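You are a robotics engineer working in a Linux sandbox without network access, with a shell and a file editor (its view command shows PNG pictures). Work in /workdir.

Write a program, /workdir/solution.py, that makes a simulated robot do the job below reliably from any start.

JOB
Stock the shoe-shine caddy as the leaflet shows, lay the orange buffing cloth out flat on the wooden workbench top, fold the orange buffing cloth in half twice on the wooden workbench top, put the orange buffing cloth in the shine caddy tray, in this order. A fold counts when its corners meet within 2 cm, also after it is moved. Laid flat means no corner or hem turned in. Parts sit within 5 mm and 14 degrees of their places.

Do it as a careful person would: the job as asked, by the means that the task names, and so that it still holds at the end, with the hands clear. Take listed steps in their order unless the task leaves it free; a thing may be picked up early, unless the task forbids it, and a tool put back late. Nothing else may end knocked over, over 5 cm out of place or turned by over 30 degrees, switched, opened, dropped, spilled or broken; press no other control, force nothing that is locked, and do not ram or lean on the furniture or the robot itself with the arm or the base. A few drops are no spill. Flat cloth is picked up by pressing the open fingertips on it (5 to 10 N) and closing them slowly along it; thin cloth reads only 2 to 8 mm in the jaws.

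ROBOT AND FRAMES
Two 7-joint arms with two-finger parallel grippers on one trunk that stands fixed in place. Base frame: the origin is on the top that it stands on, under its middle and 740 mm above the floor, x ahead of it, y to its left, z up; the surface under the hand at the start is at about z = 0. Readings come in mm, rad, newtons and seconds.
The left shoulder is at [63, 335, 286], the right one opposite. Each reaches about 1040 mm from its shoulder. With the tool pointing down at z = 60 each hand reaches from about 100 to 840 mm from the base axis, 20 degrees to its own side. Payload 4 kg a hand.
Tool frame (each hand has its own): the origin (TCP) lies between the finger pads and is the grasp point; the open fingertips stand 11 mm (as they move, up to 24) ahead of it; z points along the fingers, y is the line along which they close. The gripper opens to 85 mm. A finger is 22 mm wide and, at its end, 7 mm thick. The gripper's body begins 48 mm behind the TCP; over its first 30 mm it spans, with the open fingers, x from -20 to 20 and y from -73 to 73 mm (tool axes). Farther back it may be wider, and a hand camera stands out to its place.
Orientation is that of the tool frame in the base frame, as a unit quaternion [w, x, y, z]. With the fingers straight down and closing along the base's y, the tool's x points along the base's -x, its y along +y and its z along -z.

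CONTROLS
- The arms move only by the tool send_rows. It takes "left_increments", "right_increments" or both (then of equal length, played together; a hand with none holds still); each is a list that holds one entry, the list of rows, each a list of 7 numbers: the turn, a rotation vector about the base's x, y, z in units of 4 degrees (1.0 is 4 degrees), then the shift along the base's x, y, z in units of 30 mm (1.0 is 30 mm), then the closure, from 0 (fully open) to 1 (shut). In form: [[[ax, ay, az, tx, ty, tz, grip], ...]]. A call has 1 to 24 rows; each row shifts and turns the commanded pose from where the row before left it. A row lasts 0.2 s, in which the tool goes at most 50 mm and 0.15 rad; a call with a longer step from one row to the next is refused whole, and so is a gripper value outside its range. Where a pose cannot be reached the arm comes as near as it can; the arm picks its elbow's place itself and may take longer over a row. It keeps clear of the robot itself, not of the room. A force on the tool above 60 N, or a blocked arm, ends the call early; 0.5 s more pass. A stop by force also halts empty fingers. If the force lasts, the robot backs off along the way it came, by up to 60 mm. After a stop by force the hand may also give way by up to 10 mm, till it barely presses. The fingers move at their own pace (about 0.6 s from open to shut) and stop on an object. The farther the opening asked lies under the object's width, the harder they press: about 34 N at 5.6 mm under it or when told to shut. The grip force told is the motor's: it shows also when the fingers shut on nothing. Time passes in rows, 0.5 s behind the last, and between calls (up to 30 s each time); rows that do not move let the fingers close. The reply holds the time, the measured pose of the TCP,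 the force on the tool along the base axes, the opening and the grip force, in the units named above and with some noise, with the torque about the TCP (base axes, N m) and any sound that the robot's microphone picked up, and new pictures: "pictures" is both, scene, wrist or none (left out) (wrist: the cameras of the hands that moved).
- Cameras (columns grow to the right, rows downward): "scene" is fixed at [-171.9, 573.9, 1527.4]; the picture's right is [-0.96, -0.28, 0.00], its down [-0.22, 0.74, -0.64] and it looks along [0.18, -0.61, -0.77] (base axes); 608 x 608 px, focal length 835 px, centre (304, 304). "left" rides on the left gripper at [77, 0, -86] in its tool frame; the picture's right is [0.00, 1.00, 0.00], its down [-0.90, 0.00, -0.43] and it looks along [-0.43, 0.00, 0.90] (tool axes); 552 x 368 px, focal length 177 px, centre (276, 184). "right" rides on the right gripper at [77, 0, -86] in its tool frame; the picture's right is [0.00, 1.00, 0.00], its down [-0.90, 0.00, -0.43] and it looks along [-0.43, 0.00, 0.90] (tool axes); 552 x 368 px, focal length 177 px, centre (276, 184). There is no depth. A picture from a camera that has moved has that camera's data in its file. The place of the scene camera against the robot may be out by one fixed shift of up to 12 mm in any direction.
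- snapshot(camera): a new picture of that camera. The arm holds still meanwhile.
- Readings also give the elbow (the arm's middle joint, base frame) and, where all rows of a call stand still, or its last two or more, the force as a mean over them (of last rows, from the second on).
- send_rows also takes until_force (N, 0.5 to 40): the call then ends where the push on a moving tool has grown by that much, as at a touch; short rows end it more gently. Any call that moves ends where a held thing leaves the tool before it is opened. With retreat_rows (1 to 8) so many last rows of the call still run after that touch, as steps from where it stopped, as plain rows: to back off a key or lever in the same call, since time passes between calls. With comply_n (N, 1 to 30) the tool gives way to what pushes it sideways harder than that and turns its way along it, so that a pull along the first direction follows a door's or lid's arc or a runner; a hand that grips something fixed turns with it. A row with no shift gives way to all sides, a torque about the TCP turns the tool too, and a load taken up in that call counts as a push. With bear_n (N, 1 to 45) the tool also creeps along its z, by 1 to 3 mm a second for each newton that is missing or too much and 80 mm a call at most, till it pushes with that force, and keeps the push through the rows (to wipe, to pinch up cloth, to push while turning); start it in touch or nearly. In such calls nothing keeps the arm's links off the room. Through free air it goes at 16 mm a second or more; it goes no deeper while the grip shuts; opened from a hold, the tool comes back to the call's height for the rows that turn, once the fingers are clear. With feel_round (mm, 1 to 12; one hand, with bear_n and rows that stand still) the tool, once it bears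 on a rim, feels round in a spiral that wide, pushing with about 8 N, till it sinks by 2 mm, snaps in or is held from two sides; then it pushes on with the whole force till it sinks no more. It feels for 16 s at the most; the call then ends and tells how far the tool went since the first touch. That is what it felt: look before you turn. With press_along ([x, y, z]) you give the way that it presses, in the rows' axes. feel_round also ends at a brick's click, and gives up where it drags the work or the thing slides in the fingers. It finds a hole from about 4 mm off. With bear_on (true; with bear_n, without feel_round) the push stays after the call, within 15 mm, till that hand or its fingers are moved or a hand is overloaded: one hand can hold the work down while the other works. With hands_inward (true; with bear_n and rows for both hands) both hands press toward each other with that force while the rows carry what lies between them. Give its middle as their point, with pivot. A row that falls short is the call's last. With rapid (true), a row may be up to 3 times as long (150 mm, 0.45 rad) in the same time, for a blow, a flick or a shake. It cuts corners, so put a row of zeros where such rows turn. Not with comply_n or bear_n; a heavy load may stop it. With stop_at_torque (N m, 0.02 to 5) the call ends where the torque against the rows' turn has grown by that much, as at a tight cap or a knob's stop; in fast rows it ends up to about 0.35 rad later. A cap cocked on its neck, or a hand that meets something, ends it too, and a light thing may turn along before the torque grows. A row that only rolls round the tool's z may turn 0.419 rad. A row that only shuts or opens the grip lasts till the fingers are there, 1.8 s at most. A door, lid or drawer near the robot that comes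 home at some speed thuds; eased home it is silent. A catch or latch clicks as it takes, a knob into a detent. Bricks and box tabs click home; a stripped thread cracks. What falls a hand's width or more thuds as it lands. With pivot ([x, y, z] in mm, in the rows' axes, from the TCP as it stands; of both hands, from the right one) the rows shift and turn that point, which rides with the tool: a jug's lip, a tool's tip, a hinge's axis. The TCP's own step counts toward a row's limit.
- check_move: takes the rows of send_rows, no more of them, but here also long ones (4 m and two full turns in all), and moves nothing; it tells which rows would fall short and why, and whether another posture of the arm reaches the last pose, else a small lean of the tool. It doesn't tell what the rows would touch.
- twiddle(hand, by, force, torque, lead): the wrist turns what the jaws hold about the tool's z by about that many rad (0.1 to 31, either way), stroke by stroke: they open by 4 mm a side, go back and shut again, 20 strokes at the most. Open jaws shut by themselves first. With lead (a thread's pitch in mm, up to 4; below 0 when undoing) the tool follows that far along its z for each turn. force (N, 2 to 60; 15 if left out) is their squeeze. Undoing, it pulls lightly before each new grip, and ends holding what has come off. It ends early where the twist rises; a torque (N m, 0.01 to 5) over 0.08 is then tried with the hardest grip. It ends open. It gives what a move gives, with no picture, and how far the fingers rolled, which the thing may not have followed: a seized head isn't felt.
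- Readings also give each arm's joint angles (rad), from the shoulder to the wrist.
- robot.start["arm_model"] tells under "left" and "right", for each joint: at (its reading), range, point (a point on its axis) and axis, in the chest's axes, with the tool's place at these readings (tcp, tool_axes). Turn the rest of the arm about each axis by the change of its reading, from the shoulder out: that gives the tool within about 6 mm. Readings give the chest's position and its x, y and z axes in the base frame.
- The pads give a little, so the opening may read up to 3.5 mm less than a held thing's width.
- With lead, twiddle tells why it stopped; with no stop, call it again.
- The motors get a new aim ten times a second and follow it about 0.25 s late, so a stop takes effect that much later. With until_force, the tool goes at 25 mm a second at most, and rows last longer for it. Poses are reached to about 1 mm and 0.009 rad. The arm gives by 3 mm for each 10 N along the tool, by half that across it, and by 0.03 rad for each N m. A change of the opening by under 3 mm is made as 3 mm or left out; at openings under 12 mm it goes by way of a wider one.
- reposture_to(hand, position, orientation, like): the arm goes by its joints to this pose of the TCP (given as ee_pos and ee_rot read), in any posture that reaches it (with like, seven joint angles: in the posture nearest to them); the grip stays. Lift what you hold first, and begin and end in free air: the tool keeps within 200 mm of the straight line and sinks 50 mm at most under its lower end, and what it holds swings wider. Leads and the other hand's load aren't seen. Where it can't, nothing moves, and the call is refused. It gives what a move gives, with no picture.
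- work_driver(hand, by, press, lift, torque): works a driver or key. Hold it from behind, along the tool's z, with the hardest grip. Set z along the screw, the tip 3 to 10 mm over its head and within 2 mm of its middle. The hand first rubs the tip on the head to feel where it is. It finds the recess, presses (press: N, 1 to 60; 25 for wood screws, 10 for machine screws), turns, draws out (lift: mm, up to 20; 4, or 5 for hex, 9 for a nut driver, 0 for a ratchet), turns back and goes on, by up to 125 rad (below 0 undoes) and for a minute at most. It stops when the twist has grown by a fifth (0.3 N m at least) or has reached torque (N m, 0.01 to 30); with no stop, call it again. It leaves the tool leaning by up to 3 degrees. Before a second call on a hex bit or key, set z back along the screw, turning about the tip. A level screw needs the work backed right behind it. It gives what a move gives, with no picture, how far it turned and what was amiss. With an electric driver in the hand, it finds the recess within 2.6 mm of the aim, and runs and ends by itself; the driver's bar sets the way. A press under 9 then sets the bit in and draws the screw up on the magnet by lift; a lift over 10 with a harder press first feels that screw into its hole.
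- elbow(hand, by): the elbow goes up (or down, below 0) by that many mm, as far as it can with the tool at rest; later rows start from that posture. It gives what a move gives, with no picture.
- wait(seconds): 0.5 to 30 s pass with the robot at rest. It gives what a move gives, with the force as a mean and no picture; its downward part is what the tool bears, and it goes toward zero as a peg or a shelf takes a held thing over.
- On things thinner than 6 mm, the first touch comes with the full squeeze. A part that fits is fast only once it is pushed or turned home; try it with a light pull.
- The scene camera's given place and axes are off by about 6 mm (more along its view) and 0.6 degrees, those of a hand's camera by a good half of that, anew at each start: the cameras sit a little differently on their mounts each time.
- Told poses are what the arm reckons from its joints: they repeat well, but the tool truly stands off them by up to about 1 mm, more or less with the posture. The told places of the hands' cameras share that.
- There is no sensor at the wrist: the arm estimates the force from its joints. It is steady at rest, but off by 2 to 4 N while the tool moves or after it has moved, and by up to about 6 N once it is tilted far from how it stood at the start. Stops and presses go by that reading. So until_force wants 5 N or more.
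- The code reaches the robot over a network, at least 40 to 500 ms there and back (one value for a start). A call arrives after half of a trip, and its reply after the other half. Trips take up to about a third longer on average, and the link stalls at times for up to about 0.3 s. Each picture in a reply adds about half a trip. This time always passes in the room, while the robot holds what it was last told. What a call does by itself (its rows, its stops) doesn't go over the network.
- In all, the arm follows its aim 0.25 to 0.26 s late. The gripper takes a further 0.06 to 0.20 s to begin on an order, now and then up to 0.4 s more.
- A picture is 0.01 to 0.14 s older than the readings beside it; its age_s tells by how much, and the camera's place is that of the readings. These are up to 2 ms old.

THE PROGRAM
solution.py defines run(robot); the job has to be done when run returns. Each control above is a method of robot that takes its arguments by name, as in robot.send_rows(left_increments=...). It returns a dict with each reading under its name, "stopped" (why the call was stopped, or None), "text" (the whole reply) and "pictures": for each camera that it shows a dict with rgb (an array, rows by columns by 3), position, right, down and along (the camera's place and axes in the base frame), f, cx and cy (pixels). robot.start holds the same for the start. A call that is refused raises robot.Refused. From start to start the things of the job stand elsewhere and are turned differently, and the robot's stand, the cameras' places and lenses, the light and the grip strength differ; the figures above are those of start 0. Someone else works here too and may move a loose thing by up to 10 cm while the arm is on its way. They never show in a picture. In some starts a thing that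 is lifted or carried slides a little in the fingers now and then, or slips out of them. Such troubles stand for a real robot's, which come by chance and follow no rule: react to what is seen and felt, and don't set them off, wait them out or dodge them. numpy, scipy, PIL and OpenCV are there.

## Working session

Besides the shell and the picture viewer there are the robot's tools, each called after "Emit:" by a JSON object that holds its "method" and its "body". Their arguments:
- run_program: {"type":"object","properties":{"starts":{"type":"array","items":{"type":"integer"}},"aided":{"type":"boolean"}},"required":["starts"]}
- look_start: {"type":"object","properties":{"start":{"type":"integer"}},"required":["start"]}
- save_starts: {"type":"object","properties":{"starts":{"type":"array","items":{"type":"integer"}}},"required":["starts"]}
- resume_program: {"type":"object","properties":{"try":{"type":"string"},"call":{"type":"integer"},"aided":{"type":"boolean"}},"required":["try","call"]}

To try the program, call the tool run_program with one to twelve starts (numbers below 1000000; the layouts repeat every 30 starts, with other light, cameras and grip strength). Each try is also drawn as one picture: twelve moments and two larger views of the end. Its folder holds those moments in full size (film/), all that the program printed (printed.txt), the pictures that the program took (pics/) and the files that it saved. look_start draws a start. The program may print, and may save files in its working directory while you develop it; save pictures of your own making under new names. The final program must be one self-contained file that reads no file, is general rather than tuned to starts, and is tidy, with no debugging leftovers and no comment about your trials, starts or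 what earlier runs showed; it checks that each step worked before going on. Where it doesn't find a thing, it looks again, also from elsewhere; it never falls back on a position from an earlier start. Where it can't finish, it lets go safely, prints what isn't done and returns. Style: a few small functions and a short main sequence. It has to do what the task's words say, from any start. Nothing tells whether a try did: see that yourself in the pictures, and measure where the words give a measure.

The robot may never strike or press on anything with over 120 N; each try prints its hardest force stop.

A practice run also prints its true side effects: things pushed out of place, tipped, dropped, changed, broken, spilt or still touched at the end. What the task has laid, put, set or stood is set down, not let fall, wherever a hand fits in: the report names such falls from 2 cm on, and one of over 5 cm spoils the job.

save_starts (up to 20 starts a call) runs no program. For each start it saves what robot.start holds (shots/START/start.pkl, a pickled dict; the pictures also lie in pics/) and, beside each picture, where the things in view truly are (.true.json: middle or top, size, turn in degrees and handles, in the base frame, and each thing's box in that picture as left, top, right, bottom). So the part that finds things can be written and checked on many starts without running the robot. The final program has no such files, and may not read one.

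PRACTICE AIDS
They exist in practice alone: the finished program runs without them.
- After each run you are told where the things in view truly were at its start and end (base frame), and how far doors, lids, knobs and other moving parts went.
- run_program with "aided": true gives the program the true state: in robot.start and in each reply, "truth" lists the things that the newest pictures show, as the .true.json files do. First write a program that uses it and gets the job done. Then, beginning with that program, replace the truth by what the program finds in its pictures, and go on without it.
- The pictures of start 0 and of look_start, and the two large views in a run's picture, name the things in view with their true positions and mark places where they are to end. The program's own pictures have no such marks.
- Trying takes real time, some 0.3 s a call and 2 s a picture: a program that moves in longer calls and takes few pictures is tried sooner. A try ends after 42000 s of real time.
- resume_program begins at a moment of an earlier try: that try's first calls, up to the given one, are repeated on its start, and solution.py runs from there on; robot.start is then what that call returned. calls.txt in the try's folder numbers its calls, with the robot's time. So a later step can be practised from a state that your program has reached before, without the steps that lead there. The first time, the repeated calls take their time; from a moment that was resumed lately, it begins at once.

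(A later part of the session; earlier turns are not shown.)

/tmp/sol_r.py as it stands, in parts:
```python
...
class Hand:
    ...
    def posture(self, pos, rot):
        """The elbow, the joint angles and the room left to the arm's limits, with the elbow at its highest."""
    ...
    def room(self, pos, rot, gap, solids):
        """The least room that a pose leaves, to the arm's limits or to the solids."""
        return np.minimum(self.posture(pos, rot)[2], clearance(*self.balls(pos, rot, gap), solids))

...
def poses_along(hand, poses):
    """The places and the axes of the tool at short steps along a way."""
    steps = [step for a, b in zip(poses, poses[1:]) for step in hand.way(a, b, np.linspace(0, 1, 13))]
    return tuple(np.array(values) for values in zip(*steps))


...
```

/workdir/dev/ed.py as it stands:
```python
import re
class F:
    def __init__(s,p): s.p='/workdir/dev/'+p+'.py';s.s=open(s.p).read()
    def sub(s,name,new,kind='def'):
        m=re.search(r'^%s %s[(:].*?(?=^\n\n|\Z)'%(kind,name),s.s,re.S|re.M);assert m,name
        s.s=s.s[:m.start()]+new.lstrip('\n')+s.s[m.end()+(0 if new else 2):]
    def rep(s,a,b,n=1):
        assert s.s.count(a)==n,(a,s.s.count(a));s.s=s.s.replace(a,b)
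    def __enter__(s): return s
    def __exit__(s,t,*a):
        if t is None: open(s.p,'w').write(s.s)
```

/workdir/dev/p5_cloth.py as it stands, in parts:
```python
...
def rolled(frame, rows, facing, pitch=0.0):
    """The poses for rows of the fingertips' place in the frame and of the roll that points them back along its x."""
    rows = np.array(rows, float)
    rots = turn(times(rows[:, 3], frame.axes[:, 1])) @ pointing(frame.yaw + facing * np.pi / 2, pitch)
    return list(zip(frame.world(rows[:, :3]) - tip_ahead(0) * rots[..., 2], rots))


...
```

```bash
cd /workdir/dev; python3 - <<'EOF'
from ed import F
with F('p5_cloth') as f:
    f.rep("""FOLDING = [(0, 0, 14, 1.15), (-8, 0, 26, 0.8), (-33, 0, 52, 0.2), (-55, 0, 66, -0.15), (-85, 0, 66, -0.5), (-125, 0, 50, -0.8),
           (-180, 0, 34, -0.8)]""", """FOLDING = [(0, 0, 14, 1.15), (-10, 0, 30, 0.8), (-45, 0, 66, 0.2), (-68, 0, 84, -0.05), (-96, 0, 84, -0.3), (-130, 0, 58, -0.7),
           (-180, 0, 35, -0.8)]""")
    f.sub('ease_of', '''
def ease_of(hand, poses, solids):
    pos, rot = poses_along(hand, poses)
    return min(hand.room(pos, rot, 10, solids).min(), 15) - 30 * max(abs(hand.posture(pos, rot)[1][:, 6]).max(), 2.4)
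''')
    f.rep("    ways = [rolled(frame, rows, facing, side * pitch) for pitch in np.arange(0, 0.4, 0.03) for facing, side in product((1, -1), repeat=2)]",
          "    pitches = np.array([0.03 if z > 80 else 0.015 for _, _, z, _ in rows])  # the wrist has to lean clear of its own shoulder\n"
          "    ways = [rolled(frame, rows, facing, size * side * pitches) for size, side, facing in product(range(1, 12), (1, -1), (1, -1))]")
EOF
python3 t_fold.py 1 | grep 'take\|cpu'; python3 t_fold.py 2 | grep 'take'; for s in 8 27; do echo "== $s"; sed '/^stocked/q' ../runs/045_start$s/log.txt | sed 's/, /,/g' | grep -v "^ plan\|^near\|~~~\|File\|^   " | cut -c1-150 | head -48; done
```

```text
cpu 23.448300889
 take [44, 44, 34, 61, 51, 21, 22, 18, 19, 41, 41, 42] [[-0.1, -1.0, -0.0], [-1.0, 0.1, -0.2]]
 take [46, 43, 38, 61, 51, 40, 32, 14] [[-0.0, -1.0, -0.0], [-1.0, 0.0, -0.2]]
cpu 25.634818491
calls 106 cpu 30
 take [44, 44, 32, 59, 51, 41, 27, 23, 22, 40, 40, 35] [[-0.1, 1.0, -0.0], [-1.0, -0.1, -0.2]]
 take [46, 43, 34, 61, 51, 41, 57, 16] [[-0.0, 1.0, 0.0], [-1.0, -0.0, -0.2]]
== 8
parts 77 ('bla',[0.2,0.9,-0.5],2,0) ('tan',[0.3,0.9,-0.9],1,0) ('bot',[-0.8,1.9,0.4],4,0) ('dau',[-1.1,2.9,4.6],94,86) 
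close 98 ('bla',[0.0,-0.0,1.0],1,0) ('tan',[-0.7,0.8,1.1],1,0) ('bot',[4.8,0.4,-1.4],8,0) 
held 118 ('bla',[-0.1,0.3,1.0],0,0) ('bla',[0.5,0.8,0.3],0,0) [87.9]
  down 123 [0.5,-0.5,-0.4]
close 143 ('bla',[0.0,-0.3,0.7],1,0) 
close 165 ('tan',[-0.2,-0.1,1.5],1,0) ('bot',[-0.3,-0.0,0.7],1,0) 
  ! 185.2 stopped in row 15 (right hand): the held thing left the tool; the commanded pose is now the measured one
close 206 ('bot',[-0.2,-0.4,1.1],1,0) ('dau',[-321.8,-134.6,11.6],89,86) 
parts 222 ('bot',[-1.0,1.9,-0.1],5,0) ('dau',[-1.0,2.6,4.4],94,86) 
parts 240 ('tan',[119.1,409.1,-30.7],15,19) ('bot',[-0.1,0.1,-0.6],2,0) 
close 258 
parts 276 ('bot',[-0.9,2.0,-0.3],4,0) ('dau',[-1.1,2.9,5.1],94,86) 
parts 295 ('tan',[116.8,409.0,-32.2],19,19) ('bot',[-0.4,-0.6,-0.7],3,0) ('dau',[-160.2,379.2,32.7],85,86) 
close 318 
^^^^^^^^^^^^^^^^
<run_path>.Unfinished: the tan tin is not to be seen

parts 336 ('bot',[-0.6,1.7,1.0],4,0) ('dau',[-1.3,2.9,5.0],94,86) 
parts 356 ('tan',[118.5,411.8,-32.8],17,19) ('bot',[-0.3,-0.5,-0.3],3,0) ('dau',[-154.3,399.1,-2.4],102,86) 
close 375 ('tan',[2.3,-4.4,-3.0],27,19) ('bot',[-0.2,0.2,0.2],1,0) 
held 393 ('bot',[0.2,0.2,0.5],1,0) ('bot',[0.4,1.7,-2.5],0,0) [84.1]
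  down 399 [-0.3,0.1,0.3]
close 419 ('tan',[0.4,0.6,1.5],2,0) ('bot',[-0.2,0.3,0.9],1,0) 
  ! refused reposture_to it found no way there; nothing moved
  ! 423.4 right hand would fall short: row 2 (row 2: the arm would meet the robot's body; short by 40.0 mm and 0.576 rad; no clear posture reaches the
  ! refused reposture_to it found no way there; nothing moved
  ! 426.2 right hand would fall short: row 1 (row 1: the arm would meet the robot's body; short by 49.0 mm and 0.175 rad; no clear posture reaches the
close 426 
parts 441 ('dau',[-0.9,2.8,3.8],94,86) 
close 456 ('dau',[-0.4,0.8,1.8],87,86) 
held 475 ('dau',[1.6,-1.0,-0.1],0,1) ('dau',[1.5,-0.9,0.1],1,1) [97.1]
close 503 ('tan',[0.1,0.0,0.9],1,0) 
parts 517 ('dau',[440.3,227.7,-69.6],100,0) 
  ! 529.3 stopped in row 4 (right hand): the force on the tool passed its limit at 60 N (the readings are from after the stop); the commanded pose is 
  ! 538.6 stopped in row 4 (right hand): the force on the tool passed its limit at 91 N (the readings are from after the stop); the commanded pose is 
close 539 
parts 554 ('tan',[4.0,-23.0,4.1],48,0) ('dau',[17.9,221.0,-84.1],100,0) 
  ! refused reposture_to it found no way there; nothing moved
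  ! 560.1 right hand would fall short: row 1 (row 1: the arm would meet the robot's body; short by 27.0 mm and 0.087 rad; no clear posture reaches the
  ! 560.1 right hand would fall short: row 4 (row 4: the arm would meet the robot's body; short by 183.0 mm and 0.0 rad; no clear posture reaches the 
  ! refused reposture_to it found no way there; nothing moved
  ! 563.3 right hand would fall short: row 2 (row 2: the arm would meet the robot's body; short by 18.0 mm and 0.14 rad; no clear posture reaches the 
close 563 
^^^^^^^^^^^^^^^^^
<run_path>.Unfinished: the dauber is not to be seen

stocked 563.3
== 27
parts 70 ('bla',[1.1,0.2,-1.0],2,0) ('bot',[1.9,0.3,-1.5],0,0) ('dau',[3.0,1.3,-1.6],2,0) 
parts 89 ('bla',[1.4,0.0,-0.3],1,0) ('tan',[1.5,0.5,-0.3],1,0) ('dau',[1.4,0.7,1.2],1,0) 
close 108 ('bla',[0.9,-0.6,1.2],2,0) ('tan',[-0.0,0.0,1.4],1,0) 
  ! 131.1 stopped in row 16 (right hand): the held thing left the tool; the commanded pose is now the measured one
close 150 ('tan',[0.1,0.2,1.1],0,0) 
parts 163 ('bot',[1.8,0.5,-1.5],0,0) ('dau',[2.5,1.1,-1.0],2,0) 
parts 180 ('bla',[-33.6,273.6,5.4],41,0) ('tan',[1.6,0.5,-0.3],1,0) ('dau',[1.8,0.7,0.7],1,0) 
close 203 
parts 222 ('bot',[1.9,0.4,-1.8],0,0) ('dau',[2.5,1.0,-1.0],2,0) 
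parts 239 ('tan',[1.5,0.2,-0.8],1,0) ('dau',[1.7,0.6,0.4],1,0) 
parts 256 ('bla',[459.5,-91.1,-20.1],24,0) ('bot',[1.1,1.4,1.5],4,0) ('dau',[2.0,2.6,-1.6],2,0) 
  ! 280.3 stopped in row 10 (right hand): the force on the tool passed its limit at 78 N (the readings are from after the stop); the commanded pose is
close 280 
^^^^^^^^^^^^^^
<run_path>.Unfinished: the black tin is not to be seen

parts 294 ('bot',[2.2,0.1,-2.6],0,0) ('dau',[3.0,1.0,-1.7],2,0) 
parts 311 ('tan',[1.5,0.2,-1.1],1,0) ('dau',[1.9,0.5,0.4],1,0) 
parts 329 ('bot',[0.7,1.4,2.0],5,0) ('dau',[2.3,2.1,-1.3],2,0) 
parts 345 ('tan',[0.1,0.8,-1.8],2,0) ('bot',[-1.3,0.2,3.9],10,0) ('dau',[0.9,0.9,-0.2],1,0) 
parts 362 ('bla',[7.8,387.3,28.9],39,0) ('tan',[58.2,569.6,10.2],10,0) ('dau',[134.3,752.3,-42.4],73,0) 
close 385 
parts 402 ('bot',[1.9,0.4,-2.0],0,0) ('dau',[2.4,1.1,-0.8],2,0) 
parts 419 ('bla',[-32.5,272.8,4.2],40,0) ('tan',[1.7,0.5,-0.3],1,0) ('dau',[1.6,0.6,1.0],2,0) 
close 436 ('tan',[0.8,0.2,0.8],1,0) ('bot',[0.8,0.8,0.6],0,0) ('dau',[0.5,0.9,1.0],2,0) 
held 458 ('tan',[-0.1,-0.4,0.7],0,2) ('tan',[-0.6,-1.0,-0.5],0,2) [98.8]
  down 462 [0.0,-0.2,-0.0]
close 480 ('bla',[-0.0,-1.0,1.6],1,0) ('tan',[0.3,-0.3,1.7],2,0) 
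close 500 ('bot',[1.0,0.2,1.4],0,0) 
held 517 ('bot',[0.5,-0.1,1.4],0,1) ('bot',[1.6,1.2,-2.2],0,1) [91.5]
  down 522 [0.6,0.4,-1.9]
close 541 ('bot',[0.1,-0.5,1.2],0,0) 
close 560 ('dau',[1.3,0.2,-0.1],1,0) 
held 577 ('dau',[2.0,-3.1,9.1],0,0) ('dau',[2.9,-4.5,8.8],2,0) [78.9]
  down 580 [0.8,-0.2,19.0]
  ! 585.6 the right tool went since the first touch: [-0.9,-1.7,-9.9]
  ! 585.6 stopped in row 2 (right hand): it sank and bears again,or is held from two sides; the commanded pose is now the measured one
  felt 586 [-0.3,-2.4,9.1]
close 601 ('dau',[1.8,-0.4,1.0],2,0) 
stocked 601.0
```

```bash
cd /workdir; ls runs/045_start8 | head -30; grep -il "someone\|moved by" -r runs --include=*.txt | head; sed -n '1,/^class Bench/p' dev/p3_find.py
```

```text
calls.txt
data.pkl
film
film.png
log.txt
moves.txt
pics
printed.txt
solution.py
top_01flat.png
top_02flat.png
top_03flat.png
top_04flat.png
top_05flat.png
top_06flat.png
top_07flat.png
top_08flat.png
top_09flat.png
top_10flat.png
top_11flat.png
top_12f1.png
top_13f2.png
top_14f2.png
top_15f3.png
top_16flat.png
top_17flat.png
top_18flat.png
top_19flat.png
top_20flat.png
top_21flat.png


# ---------------------------------------------------------------- the bench, the caddy and the leaflet

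ANY = (-9, 9)
COLOURS = {  # ranges of the four tones, counted from those of the bench's wood
    'wood': [(-0.07, 0.08), (-0.1, 0.13), ANY, ANY],
    'brown': [(-0.08, 0.22), ANY, ANY, (0.08, 9)],
    'orange': [(0.14, 9), (-0.17, 9), ANY, ANY],
    'red': [(0.28, 9), (-9, -0.1), ANY, ANY],
    'black': [(-9, -0.04), ANY, (-9, -0.45), ANY],
    'grey': [(-9, -0.13), (-9, -0.18), ANY, ANY],
    'white': [(-0.3, -0.11), (-0.45, -0.21), (-0.3, 9), ANY],
    'blue': [(-9, -0.3), (-9, -0.45), (-9, -0.35), ANY],
}
WELLS = np.array([[-74, -110.4, 18.7], [-10.5, -110.4, 18.7], [44, -110.4, 18.7], [87, -110.4, 18.7]])
WELL_RADII, BLOCK_TOP, RIM = (27.9, 27.9, 18.9, 10.9), 28.0, 44.0
LEAFLET = np.array([[-210, -96, 0], [210, -96, 0], [210, 57, 265], [-210, 57, 265]])


class Plan:
    """The bench seen from above, as a grid."""

    def __init__(self, cell, corner, size):
        self.cell, self.corner = cell, np.array(corner[:2], float)
        rows, columns = np.mgrid[:int(size[1] / cell), :int(size[0] / cell)]
        self.points = self.place(np.stack([columns, rows], -1))

    def place(self, pixels):
        xy = self.corner + np.asarray(pixels, float) * self.cell
        return np.concatenate([xy, np.full_like(xy[..., :1], 3.0)], -1)

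    def at(self, grid, points):
        return sample(grid.astype(np.float32, copy=False), (points[..., :2] - self.corner) / self.cell)


PLAN = Plan(2.0, (-150, -1150), (1120, 1650))


def wood_tone(views):
    pixels = np.concatenate([view.tones[view.free > 0] for view in views])
    red, yellow = pixels[:, 0], pixels[:, 1]
    return np.median(pixels[(red > 0.1) & (red < 0.4) & (yellow > 0.28) & (yellow > 1.35 * red)], axis=0)


def coloured(view, wood, *names):
    """For each pixel, from 0 to 1, how well it has one of these colours."""
    tone, ranges = view.tones - wood, np.array([COLOURS[name] for name in names], np.float32)
    inside = np.max([np.minimum(tone - bounds[:, 0], bounds[:, 1] - tone).min(-1) for bounds in ranges], axis=0)
    return np.clip(0.5 + inside / 0.06, 0, 1) * view.free


def pooled(views, images, points, least=1):
    """The images' mean value at each point, over the views that see it."""
    return sum(view.at(image, points) for view, image in zip(views, images)) / np.maximum(
        sum(view.at(view.free, points) for view in views), least)


def largest_patch(mask):
    labels, count = ndimage.label(mask)
    return labels == 1 + np.bincount(labels.ravel())[1:].argmax() if count else mask


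def caddy_edges():
    rims = [circle(at_height(well, BLOCK_TOP), radius, int(radius) + 10) for well, radius in zip(WELLS, WELL_RADII)]
    walls = [line([-105, -146, BLOCK_TOP], [105, -146, BLOCK_TOP], 20), line([-100, 146, RIM], [100, 146, RIM], 12)]
    walls += [line([-100, v, RIM], [100, v, RIM], 16) for v in (-74.7, -67.7)]
    walls += [line([u, -62, RIM], [u, 135, RIM], 14) for u in (-112, -105, 105, 112)]
    walls += [line([u, -140, BLOCK_TOP], [u, -80, BLOCK_TOP], 8) for u in (-112, 112)]
    return np.concatenate(rims + walls + [circle(well, 19.8, 30) for well in WELLS[:2]])


def finger_edges(view):
    y, z = view.gap / 2, tip_ahead(view.gap)
    ends = [((11, y + 1, z), (11, y + 6, z), 8), ((9, y, z), (-9, y, z), 12), ((-11, y, z - 2), (-11, y, z - 33), 20),
            ((11, y + 7, z - 1), (11, y + 7, z - 6), 5)]
    edges = [line(np.multiply(a, [1, side, 1]), np.multiply(b, [1, side, 1]), count) for a, b, count in ends for side in (-1, 1)]
    return placed(np.concatenate(edges), view.rot, view.pos)


def fit_frame(frame, edges, views, spread, reaches, shown=lambda view, points: True):
    """Shifts and turns a thing on the bench till its edges fit the views."""
    def outline(x):
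        moved = Frame(*x)
        return [view.drawn(placed(edges, moved.axes, moved.origin), mask) for view, mask in zip(views, masks)]

    masks = [shown(view, frame.world(edges[:, 0])) for view in views]
    x, quality = fit_edges(outline, [*frame.origin[:2], frame.yaw], [spread, spread, spread / 150],
                           [view.edges for view in views], reaches)
    return Frame(*x), quality


def find_caddy(views, wood):
    brown = pooled(views, [coloured(view, wood, 'brown') for view in views], PLAN.points + UP * 30)
    patch = largest_patch(cv2.blur((cv2.blur(brown, (9, 9)) > 0.5).astype(np.float32), (25, 25)) > 0.55)
    if not 0.6 < patch.sum() * PLAN.cell ** 2 / (224 * 292) < 1.5:
        return None
    a, b, c, _ = cv2.boxPoints(cv2.minAreaRect(PLAN.points[patch][:, :2].astype(np.float32)))
    yaw = bearing(min(a - b, c - b, key=np.linalg.norm))
    caddy, quality = max((fit_frame(Frame(*(a + c) / 2, yaw + flip), caddy_edges(), views, 10, (6, 5, 4, 3, 2, 2))
                          for flip in (0, np.pi)), key=lambda fit: fit[1])
    return caddy if quality > 0.25 else None


def find_leaflet(views, wood, facing):
    """Seeks the leaflet by its white margin, and fits its outline."""
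    whites, yaws = [coloured(view, wood, 'white') for view in views], facing + np.radians(np.arange(-50, 51, 2.5))
    foot = PLAN.points[::3, ::3][abs(cv2.blur(pooled(views, whites, PLAN.points), (7, 7)) - 0.5)[::3, ::3] < 0.3]
    if len(foot) == 0:
        return None
    along, scores = np.linspace(-190, 190, 7), 0
    rows = [(-0.04, along, -2), (0.025, along, 2), (0.975, along, 1), (1.04, along, -1)]
    rows += [(up, (-x, x), weight) for up in (0.08, 0.35, 0.62, 0.9) for x, weight in ((202, 1), (221, -1))]
    for up, xs, weight in rows:
        points = times(xs, [1, 0, 0]) + up * (LEAFLET[3] - LEAFLET[0])
        white = pooled(views, whites, PLAN.points + UP * points[0, 2])
        scores += weight * np.array([PLAN.at(white, foot[:, None] + points @ axes.T).mean(1) for axes in turn(times(yaws, UP))])
    k, cell = np.unravel_index(scores.argmax(), scores.shape)
    rough = Frame(*(foot[cell] + 96 * heading(yaws[k] + np.pi / 2))[:2], yaws[k])
    edges = np.concatenate([line(LEAFLET[k - 1], LEAFLET[k], 30) for k in range(4)])
    return fit_frame(rough, edges, views, 10, (8, 8, 6, 6, 4, 3, 2, 2))[0] if scores.max() > 3 else None


def calibrate(views, caddy):
    """Finds the camera's true mount from the open fingers and from the caddy as seen from several sides."""
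    first, edges = views[0], caddy_edges()
    fingers = finger_edges(first)
    lit = edge_image(np.max([view.picture['rgb'] for view in views], axis=0))

    def fingers_drawn(x):
        first.remount(np.r_[x, 0, 0, 0][:6])
        return [(first.drawn(fingers)[0], np.ones(len(fingers)))]

    def all_drawn(x):
        for view in views:
            view.remount(x[:6])
        moved = Frame(*x[6:])
        return [view.drawn(placed(edges, moved.axes, moved.origin)) for view in views] + fingers_drawn(x[:6])

    shifted = max((fit_edges(fingers_drawn, guess, [5, 5, 5], [lit], (6, 4, 3, 2, 2))
                   for guess in product((-4, 4), (-4, 4), (0,))), key=lambda fit: fit[1])[0]
    x, quality = fit_edges(all_drawn, [*shifted, 0, 0, 0, *caddy.origin[:2], caddy.yaw], [3, 3, 3, 0.008, 0.008, 0.008, 6, 6, 0.03],
                           [view.edges for view in views] + [lit], (7, 5, 4, 3, 3, 2, 2, 1.5))
    all_drawn(x)
    return x[:6], Frame(*x[6:]), quality


def depth_in(cells):
    """How far each cell of the plan lies inside these cells; below zero outside them."""
    return (ndimage.distance_transform_edt(cells) - ndimage.distance_transform_edt(~cells)).astype(np.float32) * PLAN.cell


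class Heap:
    """Something soft that lies on the bench, known by the cells that it covers. It narrows toward its top."""

    def __init__(self, cells):
        self.nearness = 999 + depth_in(cells)

    def distance(self, points):
        narrower = np.interp(points[..., 2], [35, 45, 150], [-18, 0, 60])
        return np.maximum(999 - PLAN.at(self.nearness, points) + narrower, points[..., 2] - 150)


def plate_of(leaflet):
    return Solid(leaflet.world(LEAFLET.mean(0)), [210, 3, 153], leaflet.axes @ turn([-np.pi / 6, 0, 0]))


class Bench:
```

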